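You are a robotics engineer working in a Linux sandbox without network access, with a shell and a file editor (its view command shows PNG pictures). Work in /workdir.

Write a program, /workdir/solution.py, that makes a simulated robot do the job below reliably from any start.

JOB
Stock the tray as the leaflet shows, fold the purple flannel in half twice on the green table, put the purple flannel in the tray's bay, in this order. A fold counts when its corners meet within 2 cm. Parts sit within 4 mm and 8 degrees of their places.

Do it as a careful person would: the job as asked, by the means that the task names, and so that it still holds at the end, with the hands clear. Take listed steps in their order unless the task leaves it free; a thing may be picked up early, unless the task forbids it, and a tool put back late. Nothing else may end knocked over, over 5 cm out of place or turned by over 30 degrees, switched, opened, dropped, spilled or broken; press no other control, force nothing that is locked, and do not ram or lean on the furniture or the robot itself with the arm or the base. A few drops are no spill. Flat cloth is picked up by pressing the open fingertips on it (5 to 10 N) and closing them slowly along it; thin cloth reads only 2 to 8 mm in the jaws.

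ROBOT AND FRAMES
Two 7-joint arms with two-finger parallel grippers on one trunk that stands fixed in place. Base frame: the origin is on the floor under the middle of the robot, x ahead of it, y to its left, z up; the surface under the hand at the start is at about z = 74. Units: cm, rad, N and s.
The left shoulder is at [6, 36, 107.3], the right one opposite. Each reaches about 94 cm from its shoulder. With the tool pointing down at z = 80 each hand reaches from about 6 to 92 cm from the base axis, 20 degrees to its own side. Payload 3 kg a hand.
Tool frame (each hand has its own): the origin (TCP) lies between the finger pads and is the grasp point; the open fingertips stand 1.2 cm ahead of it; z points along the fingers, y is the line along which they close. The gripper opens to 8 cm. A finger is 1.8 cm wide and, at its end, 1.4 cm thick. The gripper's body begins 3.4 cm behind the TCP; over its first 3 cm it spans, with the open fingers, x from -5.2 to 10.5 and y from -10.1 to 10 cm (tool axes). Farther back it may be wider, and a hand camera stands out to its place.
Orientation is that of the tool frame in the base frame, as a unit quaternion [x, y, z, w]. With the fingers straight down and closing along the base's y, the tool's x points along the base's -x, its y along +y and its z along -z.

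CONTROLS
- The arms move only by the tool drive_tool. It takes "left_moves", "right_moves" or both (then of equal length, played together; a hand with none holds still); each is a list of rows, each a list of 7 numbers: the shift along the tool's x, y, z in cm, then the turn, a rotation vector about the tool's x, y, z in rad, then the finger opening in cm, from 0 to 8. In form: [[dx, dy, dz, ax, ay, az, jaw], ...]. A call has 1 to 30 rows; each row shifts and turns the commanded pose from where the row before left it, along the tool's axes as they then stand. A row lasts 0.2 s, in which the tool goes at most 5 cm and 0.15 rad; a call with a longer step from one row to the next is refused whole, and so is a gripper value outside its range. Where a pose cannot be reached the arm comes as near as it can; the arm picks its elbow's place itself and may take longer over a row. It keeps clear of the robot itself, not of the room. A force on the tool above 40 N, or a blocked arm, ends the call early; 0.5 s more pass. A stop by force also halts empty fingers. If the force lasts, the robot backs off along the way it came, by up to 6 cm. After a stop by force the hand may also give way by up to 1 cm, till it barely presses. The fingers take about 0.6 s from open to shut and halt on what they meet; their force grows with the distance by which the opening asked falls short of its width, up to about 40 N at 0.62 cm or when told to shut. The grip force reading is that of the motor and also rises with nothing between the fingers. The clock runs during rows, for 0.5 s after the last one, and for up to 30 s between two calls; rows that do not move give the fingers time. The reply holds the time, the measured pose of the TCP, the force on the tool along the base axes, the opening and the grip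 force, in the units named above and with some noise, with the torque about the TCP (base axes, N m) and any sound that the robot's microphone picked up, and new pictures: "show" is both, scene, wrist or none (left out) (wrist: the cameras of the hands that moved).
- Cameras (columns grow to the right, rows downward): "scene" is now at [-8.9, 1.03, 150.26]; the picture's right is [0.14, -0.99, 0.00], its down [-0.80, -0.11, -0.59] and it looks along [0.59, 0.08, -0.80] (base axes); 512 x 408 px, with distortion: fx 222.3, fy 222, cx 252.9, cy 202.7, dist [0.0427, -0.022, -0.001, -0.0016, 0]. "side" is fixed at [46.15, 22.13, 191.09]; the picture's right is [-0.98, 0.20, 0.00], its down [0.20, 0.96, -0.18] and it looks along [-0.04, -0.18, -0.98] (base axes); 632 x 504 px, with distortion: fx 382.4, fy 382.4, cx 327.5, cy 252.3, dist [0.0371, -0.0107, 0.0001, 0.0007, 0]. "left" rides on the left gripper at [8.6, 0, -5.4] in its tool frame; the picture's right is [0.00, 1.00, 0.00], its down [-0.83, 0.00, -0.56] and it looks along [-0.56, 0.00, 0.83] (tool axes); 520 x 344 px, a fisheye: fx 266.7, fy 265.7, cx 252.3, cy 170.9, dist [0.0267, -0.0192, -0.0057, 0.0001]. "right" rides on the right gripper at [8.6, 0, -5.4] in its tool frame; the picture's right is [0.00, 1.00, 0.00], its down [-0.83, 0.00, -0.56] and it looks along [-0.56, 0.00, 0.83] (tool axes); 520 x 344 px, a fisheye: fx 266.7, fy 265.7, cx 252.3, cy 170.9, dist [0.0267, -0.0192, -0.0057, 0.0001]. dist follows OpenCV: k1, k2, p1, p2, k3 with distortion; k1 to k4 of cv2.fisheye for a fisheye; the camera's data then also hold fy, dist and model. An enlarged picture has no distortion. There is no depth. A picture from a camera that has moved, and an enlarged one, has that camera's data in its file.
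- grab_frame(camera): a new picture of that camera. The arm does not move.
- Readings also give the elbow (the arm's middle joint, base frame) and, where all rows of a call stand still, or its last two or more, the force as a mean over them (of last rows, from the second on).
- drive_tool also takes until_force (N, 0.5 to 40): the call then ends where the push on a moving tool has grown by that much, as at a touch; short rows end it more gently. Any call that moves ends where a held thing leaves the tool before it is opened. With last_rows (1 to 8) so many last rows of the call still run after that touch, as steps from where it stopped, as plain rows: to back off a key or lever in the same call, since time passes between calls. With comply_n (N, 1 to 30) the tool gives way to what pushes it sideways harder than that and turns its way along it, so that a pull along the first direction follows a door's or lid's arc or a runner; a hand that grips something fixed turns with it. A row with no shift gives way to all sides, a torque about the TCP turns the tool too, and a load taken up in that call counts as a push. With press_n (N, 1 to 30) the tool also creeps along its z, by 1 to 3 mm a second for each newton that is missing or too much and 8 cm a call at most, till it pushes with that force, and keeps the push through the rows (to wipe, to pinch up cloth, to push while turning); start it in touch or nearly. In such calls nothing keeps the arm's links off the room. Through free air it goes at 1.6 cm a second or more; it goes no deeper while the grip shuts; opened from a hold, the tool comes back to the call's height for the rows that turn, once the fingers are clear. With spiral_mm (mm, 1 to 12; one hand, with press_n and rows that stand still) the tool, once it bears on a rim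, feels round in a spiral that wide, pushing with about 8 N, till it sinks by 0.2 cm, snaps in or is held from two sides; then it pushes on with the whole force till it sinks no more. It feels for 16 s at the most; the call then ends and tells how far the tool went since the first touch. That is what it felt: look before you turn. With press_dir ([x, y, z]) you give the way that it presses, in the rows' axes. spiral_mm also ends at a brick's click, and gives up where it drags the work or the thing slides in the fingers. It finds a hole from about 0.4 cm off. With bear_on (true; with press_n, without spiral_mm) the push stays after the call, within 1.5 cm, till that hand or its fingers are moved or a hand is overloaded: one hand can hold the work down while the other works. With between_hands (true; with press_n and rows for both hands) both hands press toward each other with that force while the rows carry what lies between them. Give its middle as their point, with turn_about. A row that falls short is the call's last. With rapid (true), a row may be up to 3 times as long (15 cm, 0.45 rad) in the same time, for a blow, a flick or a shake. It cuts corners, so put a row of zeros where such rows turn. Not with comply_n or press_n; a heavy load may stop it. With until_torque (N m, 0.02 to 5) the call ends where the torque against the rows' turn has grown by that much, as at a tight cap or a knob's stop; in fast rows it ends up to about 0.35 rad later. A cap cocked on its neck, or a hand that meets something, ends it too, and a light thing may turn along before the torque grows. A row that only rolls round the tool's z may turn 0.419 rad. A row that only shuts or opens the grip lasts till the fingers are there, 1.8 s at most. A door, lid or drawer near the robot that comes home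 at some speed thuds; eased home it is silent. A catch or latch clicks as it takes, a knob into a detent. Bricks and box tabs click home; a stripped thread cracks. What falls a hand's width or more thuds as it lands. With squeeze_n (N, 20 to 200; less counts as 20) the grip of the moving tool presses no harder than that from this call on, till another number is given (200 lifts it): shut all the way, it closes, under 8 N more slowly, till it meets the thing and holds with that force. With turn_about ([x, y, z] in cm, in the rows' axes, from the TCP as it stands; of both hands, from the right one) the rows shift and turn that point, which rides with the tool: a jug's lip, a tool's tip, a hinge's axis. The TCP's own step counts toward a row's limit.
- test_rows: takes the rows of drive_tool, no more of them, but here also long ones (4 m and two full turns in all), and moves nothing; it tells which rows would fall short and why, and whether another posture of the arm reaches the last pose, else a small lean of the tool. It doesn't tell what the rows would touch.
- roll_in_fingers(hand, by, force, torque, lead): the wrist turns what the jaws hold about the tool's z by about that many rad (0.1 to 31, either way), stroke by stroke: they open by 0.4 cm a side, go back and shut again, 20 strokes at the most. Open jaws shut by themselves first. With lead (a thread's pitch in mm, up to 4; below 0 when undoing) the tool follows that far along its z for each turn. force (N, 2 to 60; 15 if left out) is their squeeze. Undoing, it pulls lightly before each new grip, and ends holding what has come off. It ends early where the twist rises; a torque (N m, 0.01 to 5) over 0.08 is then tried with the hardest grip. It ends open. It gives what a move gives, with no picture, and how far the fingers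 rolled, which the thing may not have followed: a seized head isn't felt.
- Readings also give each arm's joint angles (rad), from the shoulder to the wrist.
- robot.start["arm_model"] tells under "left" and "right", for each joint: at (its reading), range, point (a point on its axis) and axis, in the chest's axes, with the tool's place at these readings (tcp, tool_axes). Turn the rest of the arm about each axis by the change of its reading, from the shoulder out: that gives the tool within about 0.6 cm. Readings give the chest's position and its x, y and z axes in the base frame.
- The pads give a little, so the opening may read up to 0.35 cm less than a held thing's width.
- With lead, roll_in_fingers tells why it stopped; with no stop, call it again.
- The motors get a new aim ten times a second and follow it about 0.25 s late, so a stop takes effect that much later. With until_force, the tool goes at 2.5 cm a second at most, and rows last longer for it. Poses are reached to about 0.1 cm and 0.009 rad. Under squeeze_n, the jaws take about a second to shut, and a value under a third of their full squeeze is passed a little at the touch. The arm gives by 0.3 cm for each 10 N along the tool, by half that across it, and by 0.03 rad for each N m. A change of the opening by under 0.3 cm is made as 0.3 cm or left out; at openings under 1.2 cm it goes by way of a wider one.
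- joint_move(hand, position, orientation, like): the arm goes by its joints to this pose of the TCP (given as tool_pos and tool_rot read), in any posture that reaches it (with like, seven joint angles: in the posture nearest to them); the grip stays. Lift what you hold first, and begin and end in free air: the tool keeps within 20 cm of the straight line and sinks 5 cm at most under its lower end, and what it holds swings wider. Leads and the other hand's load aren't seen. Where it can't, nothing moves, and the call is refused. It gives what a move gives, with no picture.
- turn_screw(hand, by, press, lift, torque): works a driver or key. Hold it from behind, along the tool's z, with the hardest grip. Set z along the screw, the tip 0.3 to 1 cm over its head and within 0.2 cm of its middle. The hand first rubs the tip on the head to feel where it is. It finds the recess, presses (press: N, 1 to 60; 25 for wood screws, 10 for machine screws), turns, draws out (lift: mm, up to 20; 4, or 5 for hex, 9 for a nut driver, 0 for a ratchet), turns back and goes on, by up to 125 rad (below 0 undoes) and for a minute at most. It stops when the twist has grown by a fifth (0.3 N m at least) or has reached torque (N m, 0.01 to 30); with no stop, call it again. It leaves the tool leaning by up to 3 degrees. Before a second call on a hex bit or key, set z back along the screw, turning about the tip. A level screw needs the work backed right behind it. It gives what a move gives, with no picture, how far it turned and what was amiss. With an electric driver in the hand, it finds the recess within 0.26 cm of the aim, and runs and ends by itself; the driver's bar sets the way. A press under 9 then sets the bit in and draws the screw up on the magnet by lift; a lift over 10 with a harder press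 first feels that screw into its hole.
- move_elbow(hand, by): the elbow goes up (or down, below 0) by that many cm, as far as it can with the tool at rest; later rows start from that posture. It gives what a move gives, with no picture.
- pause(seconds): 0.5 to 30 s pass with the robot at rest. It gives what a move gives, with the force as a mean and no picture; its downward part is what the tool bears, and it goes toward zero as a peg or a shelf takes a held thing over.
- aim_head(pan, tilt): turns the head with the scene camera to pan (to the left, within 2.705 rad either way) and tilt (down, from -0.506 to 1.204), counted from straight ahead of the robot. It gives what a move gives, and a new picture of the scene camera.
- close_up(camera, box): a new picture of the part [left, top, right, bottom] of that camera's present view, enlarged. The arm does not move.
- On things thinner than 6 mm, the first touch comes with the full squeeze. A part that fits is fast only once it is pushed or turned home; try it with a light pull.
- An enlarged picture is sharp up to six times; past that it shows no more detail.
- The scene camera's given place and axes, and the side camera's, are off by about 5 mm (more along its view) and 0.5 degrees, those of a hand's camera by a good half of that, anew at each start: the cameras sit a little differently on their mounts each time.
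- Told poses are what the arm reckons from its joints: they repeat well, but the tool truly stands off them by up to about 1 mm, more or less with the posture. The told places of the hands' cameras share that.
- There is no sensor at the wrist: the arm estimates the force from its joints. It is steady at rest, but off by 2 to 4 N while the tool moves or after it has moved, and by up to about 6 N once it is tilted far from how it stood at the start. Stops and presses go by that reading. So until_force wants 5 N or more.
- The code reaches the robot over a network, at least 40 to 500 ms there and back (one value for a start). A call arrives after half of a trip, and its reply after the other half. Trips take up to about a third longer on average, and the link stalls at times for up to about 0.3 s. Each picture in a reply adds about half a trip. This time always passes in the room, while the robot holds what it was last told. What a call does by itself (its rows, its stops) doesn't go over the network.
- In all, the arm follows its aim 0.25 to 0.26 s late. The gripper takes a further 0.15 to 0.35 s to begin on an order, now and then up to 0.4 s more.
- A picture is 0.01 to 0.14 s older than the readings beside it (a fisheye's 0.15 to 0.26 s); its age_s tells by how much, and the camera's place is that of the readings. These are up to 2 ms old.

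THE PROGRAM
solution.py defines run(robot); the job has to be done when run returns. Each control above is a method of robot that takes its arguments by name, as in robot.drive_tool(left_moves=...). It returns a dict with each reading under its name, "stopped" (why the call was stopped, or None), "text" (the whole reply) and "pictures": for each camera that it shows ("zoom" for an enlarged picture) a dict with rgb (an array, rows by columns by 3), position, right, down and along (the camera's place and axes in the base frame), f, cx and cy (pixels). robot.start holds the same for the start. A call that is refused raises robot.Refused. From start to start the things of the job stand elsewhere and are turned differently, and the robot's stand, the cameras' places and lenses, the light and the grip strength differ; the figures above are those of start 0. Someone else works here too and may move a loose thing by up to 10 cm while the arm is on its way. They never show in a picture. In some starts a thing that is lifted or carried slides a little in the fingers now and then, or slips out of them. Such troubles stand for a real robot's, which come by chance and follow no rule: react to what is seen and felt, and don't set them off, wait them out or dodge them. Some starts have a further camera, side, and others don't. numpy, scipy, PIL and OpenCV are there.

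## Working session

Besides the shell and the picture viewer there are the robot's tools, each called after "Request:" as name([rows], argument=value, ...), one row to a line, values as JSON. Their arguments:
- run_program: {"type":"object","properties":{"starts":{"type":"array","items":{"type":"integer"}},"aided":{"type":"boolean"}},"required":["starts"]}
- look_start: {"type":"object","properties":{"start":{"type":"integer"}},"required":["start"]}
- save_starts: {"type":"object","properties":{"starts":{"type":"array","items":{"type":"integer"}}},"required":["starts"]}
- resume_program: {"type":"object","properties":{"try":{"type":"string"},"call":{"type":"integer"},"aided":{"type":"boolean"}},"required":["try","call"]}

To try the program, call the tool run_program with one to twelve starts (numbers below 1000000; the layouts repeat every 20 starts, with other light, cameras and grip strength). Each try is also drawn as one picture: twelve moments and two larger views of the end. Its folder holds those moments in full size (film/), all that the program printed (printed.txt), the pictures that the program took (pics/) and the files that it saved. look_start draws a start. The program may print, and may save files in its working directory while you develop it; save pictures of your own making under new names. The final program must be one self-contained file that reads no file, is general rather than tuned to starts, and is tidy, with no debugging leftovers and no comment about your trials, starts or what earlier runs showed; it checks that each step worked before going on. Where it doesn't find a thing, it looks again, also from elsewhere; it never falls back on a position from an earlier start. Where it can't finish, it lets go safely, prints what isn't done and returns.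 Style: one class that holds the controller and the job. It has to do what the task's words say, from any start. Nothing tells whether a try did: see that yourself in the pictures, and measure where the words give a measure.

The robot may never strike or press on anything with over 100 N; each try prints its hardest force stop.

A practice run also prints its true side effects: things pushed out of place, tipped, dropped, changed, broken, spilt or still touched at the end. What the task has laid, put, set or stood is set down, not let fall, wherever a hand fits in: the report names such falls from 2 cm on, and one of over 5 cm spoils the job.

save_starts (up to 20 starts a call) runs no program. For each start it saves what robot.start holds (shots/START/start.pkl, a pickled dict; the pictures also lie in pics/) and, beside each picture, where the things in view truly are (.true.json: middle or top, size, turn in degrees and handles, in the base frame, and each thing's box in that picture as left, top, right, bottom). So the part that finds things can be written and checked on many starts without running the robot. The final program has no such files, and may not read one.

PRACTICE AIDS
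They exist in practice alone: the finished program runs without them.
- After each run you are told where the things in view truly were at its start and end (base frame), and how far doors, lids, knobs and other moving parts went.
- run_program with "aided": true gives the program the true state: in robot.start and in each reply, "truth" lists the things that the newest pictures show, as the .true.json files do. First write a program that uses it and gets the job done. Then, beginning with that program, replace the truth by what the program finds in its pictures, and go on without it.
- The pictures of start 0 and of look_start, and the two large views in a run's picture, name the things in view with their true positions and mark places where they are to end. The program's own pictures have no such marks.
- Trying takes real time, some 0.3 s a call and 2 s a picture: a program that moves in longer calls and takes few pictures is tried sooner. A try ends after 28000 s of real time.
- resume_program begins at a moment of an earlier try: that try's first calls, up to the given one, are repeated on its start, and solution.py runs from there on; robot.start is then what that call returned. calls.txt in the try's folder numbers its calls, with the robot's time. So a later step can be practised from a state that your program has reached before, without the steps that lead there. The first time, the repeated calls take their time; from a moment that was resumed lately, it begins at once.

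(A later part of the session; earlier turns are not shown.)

View /workdir/runs/047_start210/film.png

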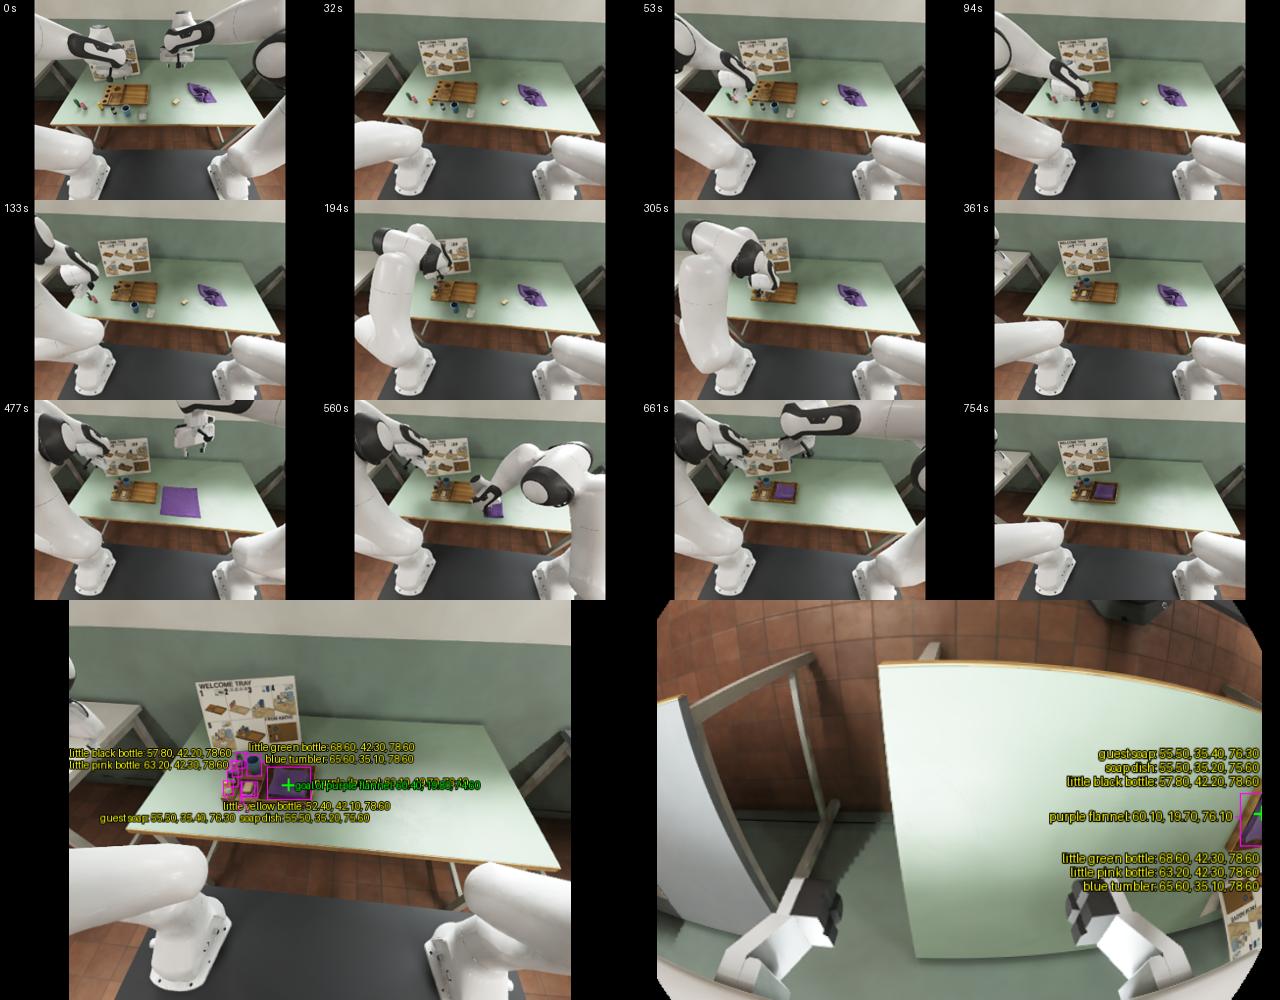

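```bash
cd /workdir && tail -135 runs/047_start210/calls.txt | awk '{printf "%s:%s:%s ", $1,$2,substr($4,1,5)}'; ls runs/047_start210/pics | tail -5; cat src/c_job.py | sed -n 1,420p
```

```text
239:517.1:drive 240:517.3:grab_ 241:517.8:grab_ 242:519.6:drive 243:521.9:drive 244:525.3:drive 245:530.1:drive 246:534.5:drive 247:534.7:grab_ 248:536.5:move_ 249:540.0:joint 250:542.9:drive 251:543.2:grab_ 252:545.2:drive 253:545.4:grab_ 254:547.2:drive 255:550.2:drive 256:555.6:drive 257:555.8:grab_ 258:557.4:drive 259:559.6:drive 260:563.0:drive 261:565.8:drive 262:566.0:grab_ 263:569.2:drive 264:572.2:drive 265:574.4:drive 266:580.5:drive 267:582.0:drive 268:587.4:drive 269:587.6:grab_ 270:594.1:drive 271:596.9:drive 272:597.1:grab_ 273:600.5:drive 274:600.8:grab_ 275:602.8:drive 276:603.1:grab_ 277:604.9:drive 278:608.3:drive 279:615.1:drive 280:616.0:drive 281:618.0:drive 282:621.3:drive 283:623.9:drive 284:624.2:grab_ 285:627.2:drive 286:627.4:grab_ 287:631.2:drive 288:638.0:drive 289:639.2:drive 290:639.5:grab_ 291:643.1:drive 292:643.3:grab_ 293:647.0:drive 294:647.3:grab_ 295:649.4:drive 296:649.6:grab_ 297:651.7:drive 298:651.9:grab_ 299:654.0:drive 300:654.4:grab_ 301:656.5:drive 302:656.7:grab_ 303:658.7:drive 304:659.0:grab_ 305:661.0:drive 306:661.2:grab_ 307:663.3:drive 308:663.5:grab_ 309:665.5:drive 310:665.8:grab_ 311:669.4:drive 312:669.6:grab_ 313:673.3:drive 314:673.5:grab_ 315:675.5:drive 316:675.8:grab_ 317:677.8:drive 318:678.1:grab_ 319:680.1:drive 320:680.4:grab_ 321:682.4:drive 322:682.7:grab_ 323:684.7:drive 324:685.0:grab_ 325:687.0:drive 326:687.2:grab_ 327:689.2:drive 328:689.5:grab_ 329:691.5:drive 330:691.8:grab_ 331:693.8:drive 332:694.1:grab_ 333:696.1:drive 334:696.3:grab_ 335:698.4:drive 336:698.6:grab_ 337:700.7:drive 338:701.0:grab_ 339:703.0:drive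 340:703.2:grab_ 341:705.2:drive 342:705.5:grab_ 343:707.6:drive 344:707.9:grab_ 345:709.9:drive 346:710.1:grab_ 347:712.2:drive 348:712.4:grab_ 349:714.5:drive 350:714.7:grab_ 351:716.7:drive 352:717.0:grab_ 353:720.5:drive 354:720.8:grab_ 355:724.5:drive 356:724.7:grab_ 357:726.7:drive 358:726.9:grab_ 359:729.0:drive 360:729.2:grab_ 361:731.3:drive 362:731.5:grab_ 363:733.6:drive 364:733.8:grab_ 365:735.9:drive 366:736.1:grab_ 367:738.2:drive 368:738.4:grab_ 369:745.6:drive 370:746.7:drive 371:749.3:drive 372:749.6:grab_ 373:753.9:drive 413_right.png
415_right.json
415_right.png
419_left.json
419_left.png


# ---------------------------------------------------------------- the controller and the job

class WelcomeTrayJob:
    """Moves both arms, keeps track of what the cameras have shown, and does the job step by step."""

    def __init__(self, robot):
        self.robot = robot
        self.reading = robot.start
        self.jaw = dict.fromkeys(SHOULDERS, 8.0)
        self.mounts = {camera: np.zeros(6) for camera in ('scene', 'left', 'right')}
        self.scene = self.tray = self.leaflet = self.order = None
        self.parts = {}
        self.votes = {}
        self.not_at = {name: [] for name in SHAPES}
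        self.tries = dict.fromkeys(SHAPES, 0)
        self.stocked = set()
        self.spare_spots = []
        self.front = self.right = self.left = self.flannel = None
        self.dragged = SimpleNamespace(tip=np.zeros(2), inward=np.zeros(2))
        self.area = self.idle = self.doubts = self.carries = self.refolds = 0
        self.laid = self.brought = False
        self.random = np.random.default_rng(0)
        self.folds = 0
        self.fold_yaw = 0

    # ------------------------------------------------------------ moving

    def tool(self, hand):
        X = pose(self.reading[hand + '_tool_pos'])
        X[:3, :3] = Rotation.from_quat(self.reading[hand + '_tool_rot']).as_matrix()
        return X

    def gap(self, hand):
        return self.reading[hand + '_finger_gap']

    def rows(self, paths, step, turn=8.2):
        """Rows for paths given as {hand: [(pose, opening), ...]}, all of one length; notes the last openings."""
        now = {hand: self.tool(hand) for hand in paths}
        rows = {hand: [] for hand in paths}
        for stage in zip(*paths.values()):
            ways = [apart(now[hand], X) for hand, (X, _) in zip(paths, stage)]
            count = int(max(max(far / step, angle / turn) for far, angle in ways)) + 1
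            for hand, (X, opening) in zip(paths, stage):
                self.jaw[hand] = opening = float(np.clip(opening, 0, 8))
                shift = now[hand][:3, :3].T @ (X[:3, 3] - now[hand][:3, 3]) / count
                spin = Rotation.from_matrix(now[hand][:3, :3].T @ X[:3, :3]).as_rotvec() / count
                rows[hand] += [[*Rotation.from_rotvec(-i * spin).apply(shift), *spin, opening] for i in range(count)]
                now[hand] = X
        return {hand: np.array(rows[hand]).tolist() for hand in rows}

    def drive(self, paths, step=4.5, rest=1, **options):
        """Plays the paths; tells whether all hands got to their ends without a stop."""
        rows = self.rows(paths, step)
        way = max(apart(self.tool(hand), path[-1][0])[0] for hand, path in paths.items())
        for hand in paths:
            rows[hand] += [[0.0] * 6 + [self.jaw[hand]]] * rest
        for first in range(0, len(rows[hand]), 30):
            self.reading = self.robot.drive_tool(
                **{hand + '_moves': rows[hand][first:first + 30] for hand in rows}, **options)
            if self.reading['stopped']:
                if 'as was asked' not in self.reading['stopped']: log('  STOP', self.reading['stopped'][:110])  #DBG
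                return False
        misses = np.array([apart(self.tool(hand), path[-1][0]) for hand, path in paths.items()])
        if not (misses < (0.6 + 0.02 * way, 4)).all(): log('  SHORT', misses.ravel(), [p[-1][0][:3, 3] for p in paths.values()])  #DBG
        return bool((misses < (0.6 + 0.02 * way, 4)).all())

    def move(self, hand, poses, opening=None, **options):
        opening = self.jaw[hand] if opening is None else opening
        return self.drive({hand: [(X, opening) for X in poses]}, **options)

    def grip(self, hand, opening):
        self.jaw[hand] = opening
        self.reading = self.robot.drive_tool(**{hand + '_moves': [[0.0] * 6 + [opening]] * 2})

    def way_to(self, hand, end):
        """A route on which the hand passes over all the things."""
        start = self.tool(hand)
        body = corners_of(hand_boxes(np.eye(4), 8))
        height = OVER_PARTS - min((body @ X[2, :3]).min() for X in route(hand, start, end, 0))
        for extra in (0, 5, 10, 15, 20):
            poses = route(hand, start, end, height + extra)
            if self.leaflet is None or min(box_distance(box, apply(self.leaflet, LEAFLET_SKIN)).min()
                                           for X in poses[:-1] for box in hand_boxes(X, 8)[-3:]) > 1:
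                break
        return poses

    def travel(self, hand, end, opening=None):
        poses = self.way_to(hand, end)
        opening = self.jaw[hand] if opening is None else opening
        if self.drive({hand: [(poses[0], self.jaw[hand])] + [(X, opening) for X in poses[1:]]}, rest=2):
            return True
        if self.reading['stopped']:
            return False
        self.untangle(hand, poses[-2])
        return self.move(hand, [end], opening, rest=2)

    def carry(self, shape, held, end):
        """Brings the part in the left hand to the end pose, a little above whatever lies under its way."""
        obstacles, poses = self.obstacles(), route('left', self.tool('left'), end @ inv(held), 0)
        floor = TABLE + 2 if len(self.parts) == len(SHAPES) - 1 else OVER_PARTS
        heights = []
        for X in poses[:-1]:
            boxes = hand_boxes(X, self.gap('left')) + [(X @ held, shape.low, shape.high)]
            near = np.vstack([obstacles[norm(obstacles[:, :2] - X[:2, 3], axis=1) < 26], (0, 0, 0)])
            lifts = floor - corners_of(boxes)[:, 2].min() + np.arange(14)
            heights.append(X[2, 3] + next((lift for lift in lifts if min(
                box_distance(box, near - lift * UP).min() for box in boxes) > 1.6), lifts[-1]))
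        heights = np.maximum(maximum_filter1d(heights, 3), [self.tool('left')[2, 3]] + [0] * (len(heights) - 1))
        over = [raised(X, z - X[2, 3]) for X, z in zip(poses, heights)]
        if not self.move('left', over + poses[-1:], step=3.5, rest=2) and not self.reading['stopped']:
            self.move('left', [raised(self.tool('left'), 15)])
            self.untangle('left', raised(poses[-1], 15))
            self.move('left', poses[-1:], rest=2)

    def untangle(self, hand, X):
        """Goes by the joints to a pose in free air that the rows didn't reach, with the elbow up."""
        side = np.sign(SHOULDERS[hand][1])
        azimuth, roll = np.radians([heading(X[:3, 3] - SHOULDERS[hand]), wrist_roll(hand, X)])
        like = [-side * azimuth, 0.3, 0, 2, 0, 1.2, side * roll]
        log('  untangle', hand, self.reading[hand + '_joint angles'], np.round(like, 2))  #DBG
        try:
            self.reading = self.robot.joint_move(hand=hand, position=X[:3, 3].tolist(), like=list(map(float, like)),
                                                 orientation=Rotation.from_matrix(X[:3, :3]).as_quat().tolist())
        except self.robot.Refused:
            import traceback; log('  REFUSED', traceback.format_exc()[-200:])  #DBG
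            pass

    def raise_elbow(self, hand):
        """Brings the elbow, which drifts aside over many moves, back over the arm."""
        if abs(self.reading[hand + '_joint angles'][2]) > 0.5:
            before = self.reading[hand + '_joint angles'], self.reading[hand + '_elbow']  #DBG
            self.reading = self.robot.move_elbow(hand=hand, by=30)
            log('  elbow', hand, *before, self.reading[hand + '_joint angles'], self.reading[hand + '_elbow'])  #DBG
        if abs(self.reading[hand + '_joint angles'][2]) > 0.8:
            self.untangle(hand, self.tool(hand))

    def park(self, *hands):
        for hand in hands or SHOULDERS:
            if apart(self.tool(hand), PARKED[hand])[0] > 2:
                self.travel(hand, PARKED[hand], 8)

    # ------------------------------------------------------------ looking

    def view_of(self, camera, picture):
        boxes = [box for hand in SHOULDERS
                 for box in hand_boxes(self.tool(hand), self.gap(hand))[:7 if hand == camera else None]]
        if self.leaflet is not None:
            boxes.append((self.leaflet @ FACE, (-1.5, -FACE_HALF - 2, -2), (6, FACE_HALF + 2, FACE_HEIGHT + 1.5)))
        return make_view(picture, self.mounts[camera], boxes)

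    def look(self, camera):
        reply = self.robot.grab_frame(camera=camera)
        note(self, reply)  #DBG
        if self.reading['t'] > CAP[0]: CAP[0] = 1e9; raise LookupError('late')  #DBG
        return self.view_of(camera, reply['pictures'][camera])

    def look_closer(self, camera, view, points):
        """An enlarged picture of the part of the camera's present view that holds the points."""
        pixels = project(view, points)
        size = np.array(view.rgb.shape[1::-1])
        half = np.clip((np.ptp(pixels, axis=0) / size).max() / 2, 0.09, 0.5) * size
        centre = np.clip((pixels.min(0) + pixels.max(0)) / 2, half, size - half)
        reply = self.robot.close_up(camera=camera, box=[int(edge) for edge in (*(centre - half), *(centre + half))])
        return self.view_of(camera, reply['pictures']['zoom'])

    def viewpoint(self, target, yaw, distance, pitch=0, above=0):
        """The pose from which a hand's camera has the target at that distance and angle above its axis."""
        X = hand_pose((0, 0, 0), yaw, pitch * bearing(yaw))
        across, ahead = distance * bearing(124 - above)
        return pose(target - apply(X, EYE + (across, 0, ahead))) @ X

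    def look_down(self, hand, target, distance, turn=0, above=0):
        """Views the target as steeply as the hand's reach allows."""
        yaw = heading(target - SHOULDERS[hand]) + turn
        poses = [self.viewpoint(target, yaw, distance, pitch, above) for pitch in (-22, -12, 0, 12)]
        self.travel(hand, max(poses, key=lambda X: min(reach_margin(hand, X), 1.5)), 8)
        return self.look(hand)

    def obstacles(self, *but):
        """Points all over the things on the table."""
        return np.vstack([apply(self.leaflet, LEAFLET_SKIN), apply(self.tray, TRAY_SKIN)]
                         + [apply(X, SHAPES[name].skin) for name, X in self.parts.items() if name not in but])

    def part_boxes(self, but=None):
        """What may hide the given part or, without one, the tray."""
        boxes = [(X, SHAPES[name].low, SHAPES[name].high) for name, X in self.parts.items() if name != but]
        return boxes + [(self.tray, *block) for block in TRAY_BLOCKS if but]

    def ground(self, name, xy):
        """The height of what a part with its middle over xy rests on."""
        x, y, _ = apply(inv(self.tray), at(xy, 0))
        if abs(x) > 11 or abs(y) > 18:
            return TABLE
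        if name == 'soap' and 'dish' in self.parts and norm(xy[:2] - self.parts['dish'][:2, 3]) < 1.5:
            return self.parts['dish'][2, 3] + 0.5
        sockets = HOLES if name in BOTTLES else [TUMBLER_HOLE] if name == 'tumbler' else [RECESS]
        if y < 3 or norm(np.array(sockets) - (x, y), axis=1).min() < 0.6:
            return TABLE + FLOOR
        return TABLE + (1.4 if x < 0 and y < 12.4 else DECK)

    def survey(self):
        """Finds the tray, the leaflet and the parts with the head's camera, turning it until they show."""
        self.park()
        for pan, tilt in ((0.1, 0.88), (0.35, 0.8), (-0.2, 0.8), (0.1, 0.65)):
            self.reading = self.robot.aim_head(pan=pan, tilt=tilt)
            self.scene = self.look('scene')
            tray = find_tray(self.scene)
            if self.order is None:
                self.leaflet = None
                self.scene = self.view_of('scene', self.scene.picture)
                leaflet = find_leaflet(self.scene)
                if leaflet is not None:
                    rim = apply(leaflet, FACE_CORNERS * (1, 1.1, 1.05))
                    self.order = read_leaflet(self.look_closer('scene', self.scene, rim), leaflet)
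                    self.leaflet = leaflet
                    self.scene = self.view_of('scene', self.scene.picture)
            if tray is not None and self.order is not None:
                if self.tray is None or apart(tray, self.tray)[0] > 1.5:
                    self.move_tray(tray)
                return
        if self.tray is None or self.order is None:
            raise LookupError('the tray or the leaflet was not found')

    def survey_parts(self):
        """Looks over the whole table in enlarged pictures for the parts that aren't in their places yet."""
        self.survey()
        centres = [self.tray[:3, 3] + (-8, y, 0) for y in (27, -5, -37)]
        views = [self.look_closer('scene', self.scene, centre + grid((-19, 16), (-19, 19), [0]).reshape(-1, 3))
                 for centre in centres]
        for name in set(SHAPES) - self.stocked:
            found = [self.match(view, name, xy) for view, centre in zip(views, centres)
                     for xy in colour_spots(view, name, centre, (34, 28))
                     if self.on_table(xy) and all(norm(xy - other) > 3 for other in self.not_at[name])]
            merit, X = max(found, key=lambda match: match[0] - 0.15 * (match[1][2, 3] > TABLE + 0.3), default=(0, None))
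            self.parts.pop(name, None)
            self.votes.pop(name, None)
            if merit > 0.5:
                self.parts[name] = X
                log('survey', name, '%.2f' % merit, err(name, X))  #DBG
        around = np.vstack([disc(radius, TABLE) for radius in (1.5, 4)])
        spots = apply(self.tray, at(grid((-19, -10, 0), np.arange(-37, 38, 9.0)).reshape(-1, 2), 0))
        self.spare_spots = [spot for spot in sorted(spots, key=lambda spot: abs(heading(spot - SHOULDERS['left']) + 10))
                            if self.on_table(spot, 5) and table_top(self.scene, around + at(spot, 0)).mean() > 0.8]

    def on_table(self, xy, margin=0):
        return xy[0] > self.front + margin and xy[1] < self.left - margin

    def match(self, view, name, xy):
        """The merit and the pose of the part if it stands, lies or leans near xy."""
        close = view.picture.get('model') == 'fisheye'
        boxes, z = self.part_boxes(name) if close else (), self.ground(name, xy)
        merit, X = match_part(view, name, xy, z, False, boxes)
        if close and self.seated(name, merit, X):
            return merit, X
        if merit < 0.78 and name != 'dish':
            fallen = match_part(view, name, xy, z, True, boxes)
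            if fallen[0] > merit + (0.15 if name == 'soap' else 0.05):
                merit, X = fallen
        if close and 0.4 < merit < 0.88 and not SHAPES[name].round and self.touches_tray(name, X):
            perched = match_part(view, name, xy, TABLE + WALL, False, boxes)
            merit, X = perched if perched[0] > max(merit + 0.05, 0.8) else (merit, X)
        if close and 0.4 < merit < 0.85 and self.touches_tray(name, X):
            low = min(self.ground(name, xy + 2.5 * bearing(way)) for way in range(0, 360, 90))
            leaning = match_leaning(view, name, X, low, boxes)
            if leaning[0] > max(merit + 0.07, 0.75) and tilt_of(leaning[1]) > UPRIGHT + 2:
                return leaning
        return merit, X

    def seated(self, name, merit, X):
        least, within = (0.56, 0.9) if name == 'soap' else (0.65, 0.6)
        return merit > least and apart(X, self.goal(name))[0] < within

    def touches_tray(self, name, X, within=1.0):
        """Whether the part is at a wall of the tray or on its deck."""
        skin = apply(inv(self.tray) @ X, SHAPES[name].skin)
        return norm(skin[:, None, :2] - TRAY_SKIN[:, :2], axis=-1).min() < within

    def sight(self, name, view):
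        """Finds the part in a hand's view, where it was or else nearby, and notes its pose."""
        shape, before = SHAPES[name], self.parts.get(name)
        near = view.eye if before is None else apply(before, shape.middle)
        merit, X = (0, None) if before is None else fit_part(view, name, before, self.part_boxes(name))
        if name == 'soap' and 'dish' in self.stocked and norm((near - self.goal(name)[:3, 3])[:2]) < 1.2:
            merit, X = fit_soap_in_dish(view, self.goal(name), self.part_boxes(name))
        seated = self.seated(name, merit, X)
        if before is not None and (merit < 0.85 or UPRIGHT < tilt_of(X) < 80) and not seated:
            merit, X = max((merit, X), self.match(view, name, near[:2]), key=lambda match: match[0])
        if merit < 0.72 and not seated:
            for xy in filter(self.on_table, colour_spots(view, name, near, (24, 24))):
                merit, X = max((merit, X), self.match(view, name, xy), key=lambda match: match[0])
        if merit < 0.55:
            log('  not seen', name, '%.2f' % merit); dump(self, view, name, X)  #DBG
            return False
        if before is None or norm(apply(X, shape.middle) - near) > 1:
            self.votes.pop(name, None)
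        if tilt_of(X) < UPRIGHT and name in BOTTLES:
            X = self.turn_by_label(name, view, standing(X[:2, 3], 0, X[2, 3]))
        elif tilt_of(X) < UPRIGHT and before is not None:
            turn = heading(before[:, 0]) - heading(X[:, 0])
            X = X @ pose(turn=(0, 0, turn if shape.round else 180 * round(turn / 180)))
        self.parts[name] = X
        log('  sight', name, '%.2f' % merit, err(name, X)); dump(self, view, name, X)  #DBG
        return True

    def turn_by_label(self, name, view, X):
        boxes = self.part_boxes(name)
        self.votes[name] = self.votes.get(name, 0) + label_votes(view, X, boxes)
        turn, doubt = label_turn(self.votes[name])
        X = X @ pose(turn=(0, 0, turn))
        if doubt < 12:
            X = fit_flat([view], part_lines(BOTTLE, True), X, (4, 3, 2), (0.2, 0.2, 1.5), boxes)[0]
        return X

    def sight_neighbours(self, name, view):
        """Finds anew the loose parts that stand close to the given one, or that have been moved there."""
        place = self.parts[name][:3, 3]
        for other in sorted(set(self.parts) - self.stocked - {name}):
            X, shape = self.parts[other], SHAPES[other]
            spots = [(0.78, xy) for xy in colour_spots(view, other, place, (13, 13))[:1]
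                     if 3.5 < norm(xy - apply(X, shape.middle)[:2]) < 14]
            if (tilt_of(X) < UPRIGHT and norm(X[:3, 3] - place) < 12
                    and in_sight(view, apply(X, shape.skin), self.part_boxes(other)).mean() > 0.6):
                spots.append((0.72, X[:2, 3]))
            for least, xy in spots:
                merit, found = self.match(view, other, xy)
                if merit > least and tilt_of(found) < UPRIGHT:
                    if apart(X, found)[0] > 1: log('  MOVED', other, '%.2f' % merit, err(other, found))  #DBG
                    self.parts[other] = found

    def sight_tray(self, view, boxes=()):
        """Fits the tray anew in a hand's view; the parts in it go along."""
        boxes = self.part_boxes() + list(boxes)
        X, support = fit_flat([view], tray_lines, self.tray, (7, 4, 3, 2), (0.3, 0.3, 1), boxes)
        for turns, shifts in ((span(4, 1), level_shifts(2, 0.15)), (span(20, 2), level_shifts(11, 0.4))):
            if support < 0.8:
                poses = [self.tray @ pose(turn=(0, 0, turn)) for turn in turns]
                start = search(view, tray_lines, poses, shifts, 'wood', (0, 0, DECK), boxes)[1]
                found = fit_flat([view], tray_lines, start, (7, 4, 3, 2), boxes=boxes)
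                X, support = found if found[1] > support + 0.1 else (X, support)
        log('  tray %.2f' % support, err('tray', X)); dump(self, view, 'tray', X)  #DBG
        if support > 0.63:
            self.move_tray(X)
        return support > 0.63

    def move_tray(self, X):
        for name in self.stocked & set(self.parts):
            self.parts[name] = X @ inv(self.tray) @ self.parts[name]
        self.tray = X

    def calibrate(self, camera, views, free_tray):
        """Fits how the camera truly sits on its mount, from views of the tray."""
        mount, tray = self.mounts[camera], self.tray
        before = mount.copy()

        def place(x):
            mount[:] = before + x[:6]
            return tray @ pose(at(x[6:], 0), (0, 0, x[8])) if free_tray else tray

        spread = ([0.5] * 6 if camera == 'scene' else [0.3] * 6) + [1, 1, 2] * free_tray
        x, support = fit_edges(views, tray_lines, place, spread, (9, 6, 4, 3, 2, 2), self.part_boxes())
        self.tray = place(x if support > 0.55 else 0 * x)
        for view in views:
            view.eye = camera_frame(view)[0]
        log('calibrate', camera, mount, '%.2f' % support, err('tray', self.tray))  #DBG
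        return support > 0.55

    def calibrate_hand(self, hand, target, stations):
        """Views the tray from the stations (yaw, distance, pitch) that the hand can get to."""
        views = []
        for station in stations:
            X = self.viewpoint(apply(self.tray, target), *station)
            if self.strain(hand, X, 8, self.obstacles(), 2) < np.inf and self.travel(hand, X, 8):
                views.append(self.look(hand))
                if hand == 'left' and len(views) == 1:
                    self.tray = search(views[0], tray_lines, [self.tray @ pose(turn=(0, 0, turn))
                                                              for turn in span(6, 1)], level_shifts(5, 0.25))[1]
        return len(views) > 1 and self.calibrate(hand, views, hand == 'left')

    def calibrate_head(self):
        """Brings the head's camera into line with where the left hand has seen the tray."""
        view = self.look_closer('scene', self.look('scene'), apply(self.tray, TRAY_SKIN * 1.3))
        seen = search(view, tray_lines, [self.tray], level_shifts(4, 0.15))[1]
        right, down = project(view, seen[:3, 3]) - project(view, self.tray[:3, 3])
        self.mounts['scene'][3:5] += np.degrees((-down, right)) / view.picture['f']
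        self.calibrate('scene', [view], False)

    # ------------------------------------------------------------ stocking the tray

    def strain(self, hand, X, opening, obstacles, least=0.2):
        """A cost for bringing the hand to X along its fingers: infinite if it doesn't fit or can't reach."""
        reach = min(reach_margin(hand, X), reach_margin(hand, X @ HOVER))
        boxes = hand_boxes(X, opening)
        if reach < 0 or corners_of(boxes)[:, 2].min() < TABLE + 0.1:
            return np.inf
        near = obstacles[norm(obstacles - X[:3, 3], axis=1) < 28]
        near = np.vstack([near + back * X[:3, 2] for back in (0, 2.5, 5, 7.5)] + [[(0, 0, 0)]])
        room = np.array([box_distance(box, near).min() for box in boxes])
        if room.min() < least:
            return np.inf
        return 1 / room[:6].min() + 0.3 / room[6:].min() + 1 / (reach + 1)

    def goal(self, name):
        """Where the leaflet wants the part; the bottles' labels face the tray's front."""
        if name in BOTTLES:
            return self.tray @ standing(HOLES[self.order.index(name)], 180, FLOOR)
        if name == 'tumbler':
            return self.tray @ standing(TUMBLER_HOLE, 0, FLOOR)
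        return self.tray @ standing(RECESS, 0, FLOOR + 0.5 * (name == 'soap'))

    def release_pose(self, name, turn):
        """The part's pose when the jaws open. The hand leans away from the bottles to get the soap low enough."""
        if name == 'soap':
            return self.goal(name) @ pose((0.12, 0.1, 0.42), (SOAP_LEAN, 0, 0)) @ pose(turn=(0, 0, turn))
        return self.goal(name) @ pose(turn=(0, 0, turn))

    def picks(self, name, *without):
        """The grasps that the left hand can make of the part as it rests now, as (cost, grasp), cheapest first."""
        X, obstacles, picks = self.parts[name], self.obstacles(name, *without), []
```

```bash
cd /workdir && sed -n 420,795p src/c_job.py | grep -v "#DBG"
```

```text
        X, obstacles, picks = self.parts[name], self.obstacles(name, *without), []
        skin, others = apply(X, SHAPES[name].skin[::5]), self.part_boxes(name)[:len(self.parts) - 1]
        for grasp in GRASPS[name]:
            if (tilt_of(X @ grasp.pose) > 140 and (grasp.width > 1 or tilt_of(X) < UPRIGHT)
                    and (abs((X @ grasp.pose)[2, 1]) < 0.09 or not SHAPES[name].round or tilt_of(X) < 45)):
                Y = hand_at(X, grasp)
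                cost = self.strain('left', Y, grasp.opening, obstacles) + abs(grasp.pitch) / 60
                cost += 10 * abs((X @ grasp.pose)[2, 1]) + abs(wrist_roll('left', Y) + 20) / 400
                cost += 2 * (grasp.opening < grasp.width + 1) + 5 * hidden(apply(Y, EYE), skin, others).mean()
                picks.append((cost + min(apart(self.tool('left'), Y)[1], 30) / 150, grasp))
        return sorted((pick for pick in picks if pick[0] < np.inf), key=lambda pick: pick[0])

    def plan(self, name, aside):
        """A grasp that takes the part to its place or else to a spare spot, where it can be gripped anew.

        aside is None, or the place that the part only has to be taken away from.
        """
        picks, options = self.picks(name), []
        dearest = 4.5 if name in BOTTLES and self.tries[name] == 2 else np.inf
        finals = [(cost, grasp) for cost, grasp in picks
                  if grasp.final and cost < dearest and aside is None and tilt_of(self.parts[name]) < UPRIGHT]
        turns = range(0, 360, 30) if name == 'tumbler' else (0,) if name in BOTTLES else (0, 180)
        obstacles = self.obstacles(name)
        for (cost, grasp), turn in itertools.product(finals[:4 if name == 'tumbler' else None], turns):
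            end = self.release_pose(name, turn) @ grasp.pose
            yaw = abs(yaw_and_lean(inv(self.tray) @ end)[0])
            # A label that is seen from a little to the side shows one of its edges sharply.
            off = abs(yaw - 35) + 50 * (yaw < 20) if name in BOTTLES else yaw if name == 'tumbler' else 0
            if off < 90:
                cost += self.strain('left', end, grasp.width + 1, obstacles, 0.1) + off / 50
                options.append(SimpleNamespace(cost=cost, grasp=grasp, turn=turn, spot=None))
        if all(option.cost == np.inf for option in options):
            for cost, grasp in picks[:8]:
                cost_there, spot = self.spare_pose(name, grasp, aside)
                options.append(SimpleNamespace(cost=cost + cost_there, grasp=grasp, turn=None, spot=spot))
        return min((option for option in options if option.cost < np.inf), key=lambda option: option.cost, default=None)

    def spare_pose(self, name, grasp, aside=None):
        """The cost and the pose for standing the part on a free spot or, failing that, for laying it there."""
        shape, obstacles, options = SHAPES[name], self.obstacles(name), [(np.inf, None)]
        attitudes = [(0, np.eye(4))]
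        if shape.round:
            attitudes.append((20, resting_poses(shape, (0, 0), 0, True)[0]))
        elif name == 'soap':
            attitudes += [(2, pose((0, 0, 0.9), (lean, 0, 0))) for lean in (-35, 35)]
        spots = [(0, apply(self.tray, at(BAY, FLOOR)))] + [(1, spot) for spot in self.spare_spots]
        spots = [(off_bay, spot) for off_bay, spot in spots if norm(obstacles[:, :2] - spot[:2], axis=1).min() > 7
                 and (aside is None or norm(spot - aside) > 17)]
        for (off_bay, spot), (price, attitude), yaw in itertools.product(spots[:8], attitudes, range(0, 360, 30)):
            X, way = standing(spot, yaw, spot[2]) @ attitude, heading(spot - SHOULDERS['left'])
            if tilt_of(X) > 80:
                cost = 5 * (not off_bay) + abs(wrap(heading(-X[:2, 2]) - way)) / 45
            else:
                cost = off_bay + abs(wrap(yaw_and_lean(X @ grasp.pose)[0] - way)) / 90
            cost += max(abs(wrist_roll('left', X @ grasp.pose) - MID_ROLL['left']) - 100, 0) / 3
            if price + cost < options[-1][0] and tilt_of(X @ grasp.pose) > 95:
                cost += price + self.strain('left', X @ grasp.pose, grasp.width + 1.5, obstacles, 0.5)
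                if tilt_of(X) > 80:
                    cost += min(self.strain('left', X @ RAISING_GRASP, grasp.opening, obstacles, 0.8), 15)
                options += [(cost, X)] * int(cost < options[-1][0])
        return options[-1]

    def search_for(self, name):
        """Looks for a missing part with the head, then with the left hand from above the table."""
        self.survey_parts()
        for x, y in itertools.product((-16, 4), (28, 6, -16, -38)):
            if name not in self.parts:
                self.sight(name, self.look_down('left', self.tray[:3, 3] + (x, y, 0), 34))
        return name in self.parts

    def approach(self, name, aside):
        """Hovers over the part and looks until its pose holds still; returns the plan for it."""
        turns = [-50, 0]
        for attempt in range(8):
            if name not in self.parts and not self.search_for(name):
                return None
            if name in BOTTLES and name not in self.votes and tilt_of(self.parts[name]) < UPRIGHT:
                place = self.parts[name][:3, 3]
                self.parts[name] = standing(place, heading(SHOULDERS['left'] - place), place[2])
            before, plan = self.parts[name], self.plan(name, aside)
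            if plan is not None:
                self.travel('left', hand_at(before, plan.grasp) @ HOVER, plan.grasp.opening)
                view = self.look('left')
            elif turns:
                view = self.look_down('left', apply(before, SHAPES[name].middle), 26, turns.pop())
            else:
                return None
            if not self.sight(name, view):
                self.not_at[name] = self.not_at[name][-1:] + [apply(self.parts.pop(name), SHAPES[name].middle)[:2]]
                continue
            self.sight_neighbours(name, view)
            if (plan is not None and plan.spot is None and attempt in (1, 2) and name in self.votes
                    and 7 < label_turn(self.votes[name])[1] < 25):
                self.look_at_label(name, plan.grasp)
            elif plan is not None and (plan.spot is None or attempt > 0):
                X = hand_at(self.parts[name], plan.grasp)
                far, angle = apart(self.tool('left'), X @ HOVER)
                if (far < 1.5 and angle < 15 and (plan.spot is not None or tilt_of(self.parts[name]) < UPRIGHT)
                        and self.strain('left', X, plan.grasp.opening, self.obstacles(name)) < np.inf):
                    return plan
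        return None

    def look_at_label(self, name, grasp):
        """Looks from further round the bottle, where an edge of the label shows."""
        poses = [self.parts[name] @ pose(turn=(0, 0, turn)) @ grasp.pose @ HOVER for turn in (-35, 35)]
        self.travel('left', max(poses, key=lambda X: reach_margin('left', X)))
        self.sight(name, self.look('left'))

    def holds(self, grasp, within=0.9):
        return abs(self.gap('left') - grasp.width) < min(within, 0.65 * grasp.width)

    def pick(self, name, plan):
        """Lowers the open hand round the part, sees that it rests as planned, and shuts the jaws."""
        grasp, before = plan.grasp, self.parts[name]
        X = hand_at(before, grasp)
        self.move('left', [X @ pose((0, 0, -5.5))], rest=0)
        if self.move('left', [X], step=1, until_force=9):
            view = self.look('left')
            merit, found = self.in_hand(name, view, inv(X) @ before)
            turn = doubt = 0
            if merit > 0.45 and name in self.votes and plan.spot is None:
                self.votes[name] /= 2
                place = at((self.tool('left') @ found)[:2, 3], before[2, 3])
                self.parts[name] = self.turn_by_label(name, view, pose(place))
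                turn, doubt = heading((inv(before) @ self.parts[name])[:2, 0]), label_turn(self.votes[name])[1]
            if merit > 0.45 and (abs(turn) < 18 and doubt < 12 or self.tries[name] > 2) or self.tries[name] > 3:
                self.grip('left', 0)
                if self.holds(grasp, 0.4):
                    plan.held = inv(grasp.pose) @ pose(turn=(0, 0, turn))
                    return True
                self.grip('left', grasp.opening)
        self.move('left', [X @ HOVER])
        return False

    def in_hand(self, name, view, held):
        """How the part sits between the fingers, as a pose in the tool's frame, and the merit of that find."""
        shape, tool = SHAPES[name], self.tool('left')
        lines, boxes = part_lines(shape, name in self.votes), self.part_boxes(name)
        shifts = grid(span(0.9, 0.15), [0], span(0.6, 0.15)).reshape(-1, 3) @ tool[:3, :3].T

        def fit(start, cant):
            def place(x):
                return tool @ pose(x[:3], x[3:]) @ start

            spread = 0.2, 0.1, 0.3, cant, 2, 4 if shape.round else 0.5
            x, support = fit_edges([view], lines, place, spread, (6, 4, 3, 2), boxes)
            return support - 0.5 * overrun(view, name, place(x), boxes), inv(tool) @ place(x)

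        merit, fits = 0, [fit(held, 0.3)]
        slides = [(slid, cant) for slid in (1.2, 2.4) for cant in ((-7, 0, 7) if name in BOTTLES else (0,))]
        for (slid, cant), pitch in itertools.product([(0, 0)] + slides * int(fits[0][0] < 0.75), (0, -18, 18)):
            poses = [tool @ pose((0, 0, slid), (cant, pitch + more, 0)) @ held for more in span(6, 3)]
            likeness, X = search(view, lines, poses, shifts, name, shape.middle, boxes)
            fits.append(fit(inv(tool) @ X, 2 if name in BOTTLES and fits[0][0] < 0.65 else 0.3))
            merit = max(merit, likeness)
        doubts = [0] + [min(0.05 + np.dot(apart(X @ inv(held), np.eye(4)), (0.13, 0.01)), 0.27) for _, X in fits[1:]]
        support, found = fits[np.argmax(np.array([support for support, _ in fits]) - doubts)]
        return (merit + support) / 2, found

    def seat(self, name, plan):
        """The pose at which the part is let go, and how deep that lies under the rim that it has to pass."""
        if plan.spot is not None:
            return plan.spot, 0
        return self.release_pose(name, plan.turn), {'soap': 0, 'dish': 0.8}.get(name, DECK - FLOOR)

    def line_up(self, name, plan):
        """Carries the part over its seat and looks at both; tells whether it is still held."""
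        shape = SHAPES[name]
        for _ in range(3):
            seat, depth = self.seat(name, plan)
            end = raised(seat, depth + 3)
            if apart(self.tool('left') @ plan.held, end)[0] > 3:
                self.carry(shape, plan.held, end)
            else:
                self.move('left', [end @ inv(plan.held)], rest=2)
            if not self.holds(plan.grasp):
                return False
            view = self.look('left')
            merit, found = self.in_hand(name, view, plan.held)
            plan.held = found if merit > 0.5 else plan.held
            load = [(self.tool('left') @ plan.held, shape.low, shape.high)]
            if plan.spot is None and not self.sight_tray(view, load):
                self.move('left', [raised(self.tool('left'), 12)], rest=2)
                self.sight_tray(self.look('left'))
            if apart(self.tool('left') @ plan.held, raised(self.seat(name, plan)[0], depth + 3))[0] < 2:
                break
        return True

    def set_down(self, name, plan):
        """Lowers the part until it bears, a little aside where it meets a rim; tells whether it got to its seat."""
        self.parts.pop(name, None)
        for nudge in NUDGES:
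            if not (self.line_up(name, plan) if nudge == (0, 0) else self.holds(plan.grasp)):
                return False
            seat, depth = self.seat(name, plan)
            X = seat @ inv(plan.held)
            X = pose(X[:3, :3] @ at(nudge, 0) * (1, 1, 0)) @ X
            dished = name == 'soap' and plan.spot is None
            if apart(self.tool('left'), X)[0] > depth + 6:
                break
            self.move('left', [raised(X, depth + 0.7)], step=2, until_force=12)
            self.move('left', [raised(X, 0 if dished else -0.35 if depth else -0.8)], step=0.25, until_force=6)
            above = self.tool('left')[2, 3] - X[2, 3]
            if above < 0.4 or depth == 0 and (self.reading['stopped'] or above < 1.2):
                self.parts[name] = self.goal(name) if dished else seat
                return self.holds(plan.grasp)
            self.move('left', [raised(self.tool('left'), 0.8)], step=1, rest=2)
        self.move('left', [raised(self.tool('left'), 5)], step=2, rest=2)
        return False

    def lower(self, hand):
        """Lowers the hand where it is until what it holds bears."""
        X = self.tool(hand)
        self.move(hand, [raised(X, TABLE + 2 - X[2, 3])], step=1, until_force=6)

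    def let_go(self, width):
        self.grip('left', min(width + 1.1, 8))
        self.move('left', [self.tool('left') @ HOVER], step=2.5, rest=2)

    def slide(self, X, shift):
        """Presses the left hand's shut fingertips on what lies just under X and slides it by the level shift."""
        if self.travel('left', X @ HOVER, 0) and self.move('left', [X], step=1.5, until_force=8):
            self.move('left', [self.tool('left')], rest=10, press_n=6)
            self.move('left', [pose(at(shift, 0)) @ self.tool('left')], step=0.1 + norm(shift) / 10, rest=2, press_n=6)
        self.move('left', [self.tool('left') @ HOVER], step=2.5, rest=2)

    def settle(self, name):
        """Tells whether the part is in its place; first slides the soap, which has some play, to the dish's middle."""
        for _ in range(3 * (name == 'soap')):
            shift = self.goal('soap')[:3, 3] - self.parts['soap'][:3, 3]
            if not 0.2 < norm(shift) < 1:
                break
            self.slide(pose(-shift) @ self.goal('soap') @ pose((0, 0.9, 4.2), (SOAP_LEAN, 0, 0))
                       @ hand_pose((0, 0, 0), 0), shift[:2])
            view = self.look_down('left', self.parts['soap'][:3, 3], 22)
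            self.sight_tray(view)
            self.sight('soap', view)
        return self.in_place(name)

    def in_place(self, name, label=True):
        """Whether the part, as last seen, sits in its place. From above, a label's turn shows only roughly."""
        offset = inv(self.goal(name)) @ self.parts[name]
        turn, doubt = wrap(heading(offset[:, 0]), 0, 180) * (not SHAPES[name].round), 6
        if label and name in self.votes:
            turn, doubt = heading(offset[:, 0]), label_turn(self.votes[name])[1]
        return (norm(offset[:3, 3]) < (0.7 if name == 'soap' else 0.4) and (abs(turn) < 5 + doubt / 2 or doubt > 14)
                and tilt_of(offset) < UPRIGHT)

    def stock_part(self, name, aside=None):
        """One try at bringing the part to its place, or at least nearer to it."""
        self.tries[name] += 1
        if self.tries[name] > 2:
            self.sight_tray(self.look_down('left', self.tray[:3, 3], 32))
        plan = self.approach(name, aside)
        if plan is None and aside is None and name in self.parts:
            if self.settle(name):
                return True
            if self.tries[name] > 1 and (self.tries[name] % 4 and self.draw_clear(name) or self.make_room(name)):
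                plan = self.approach(name, aside)
        if plan is None or not self.pick(name, plan):
            return False
        origin = self.parts[name]
        down = self.set_down(name, plan)
        if not down and self.holds(plan.grasp):
            spare = self.spare_pose(name, plan.grasp)[1] if plan.spot is None else None
            for plan.spot in [origin] if spare is None else [spare, origin]:
                down = down or self.holds(plan.grasp) and self.set_down(name, plan)
        if not down and self.holds(plan.grasp):
            self.lower('left')
        self.let_go(plan.grasp.width)
        self.votes.pop(name, None)
        if name in self.parts and (name == 'soap' or abs(plan.grasp.pitch) > 60):
            view = self.look_down('left', self.parts[name][:3, 3], 22)
        else:
            view = self.look('left')
        if name in self.parts and plan.spot is None:
            self.sight_tray(view)
        if not self.sight(name, view):
            self.parts.pop(name, None)
            return False
        if name == 'dish' and self.in_place(name) and dish_cocked(view, self.parts[name], self.part_boxes(name)):
            self.parts[name] = raised(self.parts[name], 0.45)
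        return self.settle(name)

    def drawing(self, name, *without):
        """The fingertips' pose and shift that roll or slide a part away from the tray's walls, or None."""
        X, shape, obstacles = self.parts[name], SHAPES[name], self.obstacles(name, *without)
        if shape.round and tilt_of(X) < 45 or not self.touches_tray(name, X, 2.5):
            return None
        middle, skin = apply(X, shape.middle)[:2], apply(X, shape.skin)
        offsets = middle - obstacles[:, :2]
        way, axis = (offsets / (norm(offsets, axis=1, keepdims=True) + 2) ** 6).sum(0), X[:2, 2] * shape.round
        way = unit(way - axis * (way @ axis))
        for lean, side, turn in itertools.product((0, 12, 24), (180, 90, -90), (90, -90, 0, 180)):
            # A rolling part goes half as far as the fingertips and wanders across them.
            behind, far = (0.3, 3.5) if not shape.round else (0.85, 3.4) if turn % 180 else (0.5, 2.0)
            Y = hand_pose(at(middle - behind * way, skin[:, 2].max() + 1.1), heading(way) + turn,
                          lean * bearing(heading(way) + side))
            ends = Y, pose(at(far * way, 0)) @ Y
            if all(self.strain('left', end, 0, obstacles, 0.1) < np.inf for end in ends):
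                return Y, far * way
        return None

    def draw_clear(self, name):
        """Moves a part that lies too close to the tray for any grasp away from it; tells whether it did."""
        drawing = self.drawing(name)
        if drawing:
            self.slide(*drawing)
        return bool(drawing)

    def make_room(self, name):
        """Sets aside the fewest parts that keep the hand from this one; tells whether there were any."""
        place = self.parts[name][:3, 3]
        near = [other for other, X in self.parts.items() if other != name and norm(X[:3, 3] - place) < 19]
        near.sort(key=lambda other: other in self.stocked)
        groups = [group for count in range(4) for group in itertools.combinations(near, count)]
        for ways_in, blockers in itertools.product((self.picks, self.drawing), groups):
            if ways_in(name, *blockers):
                for other in blockers:
                    self.stocked.discard(other)
                    self.stock_part(other, place)
                return bool(blockers)
        return False

    def set_up(self):
        """Finds the things and learns how the head's and the left hand's camera sit."""
        stations = ((-55, 22, 0), (0, 30, -15), (0, 18, 0), (55, 22, 0))
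        for target in ((0, 11, DECK), (-3, 6, DECK)):
            self.survey()
            if self.calibrate_hand('left', target, stations):
                break
        self.park()
        self.calibrate_head()
        self.front, right, self.left = find_table(self.look('scene'))
        self.right = max(right, self.tray_side() - LANE)
        self.survey_parts()

    def stock_tray(self):
        """Takes the leaflet's steps in their order, with several tries for each part."""
        while True:
            steps = [[name for name in step if name not in self.stocked and self.tries[name] < TRIES]
                     for step in (self.order, ['tumbler'], ['dish'], ['soap'] * ('dish' in self.stocked))]
            if not any(steps):
                return
            name = min(next(step for step in steps if step), key=self.tries.get)
            if self.stock_part(name):
                self.stocked.add(name)
                self.parts[name] = self.goal(name)

    def check_tray(self):
        """Looks at the stocked parts once more; one that two views show out of its place no longer counts."""
        doubted = set(self.stocked)
        for turn in (0, -45):
            if doubted:
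                view = self.look_down('left', apply(self.tray, (0, 11, DECK)), 27, turn)
                self.sight_tray(view)
                doubted = {name for name in doubted if not (self.sight(name, view) and self.in_place(name, False))}
        self.votes = {}
        self.stocked -= doubted
        self.parts.update({name: self.goal(name) for name in self.stocked})
```

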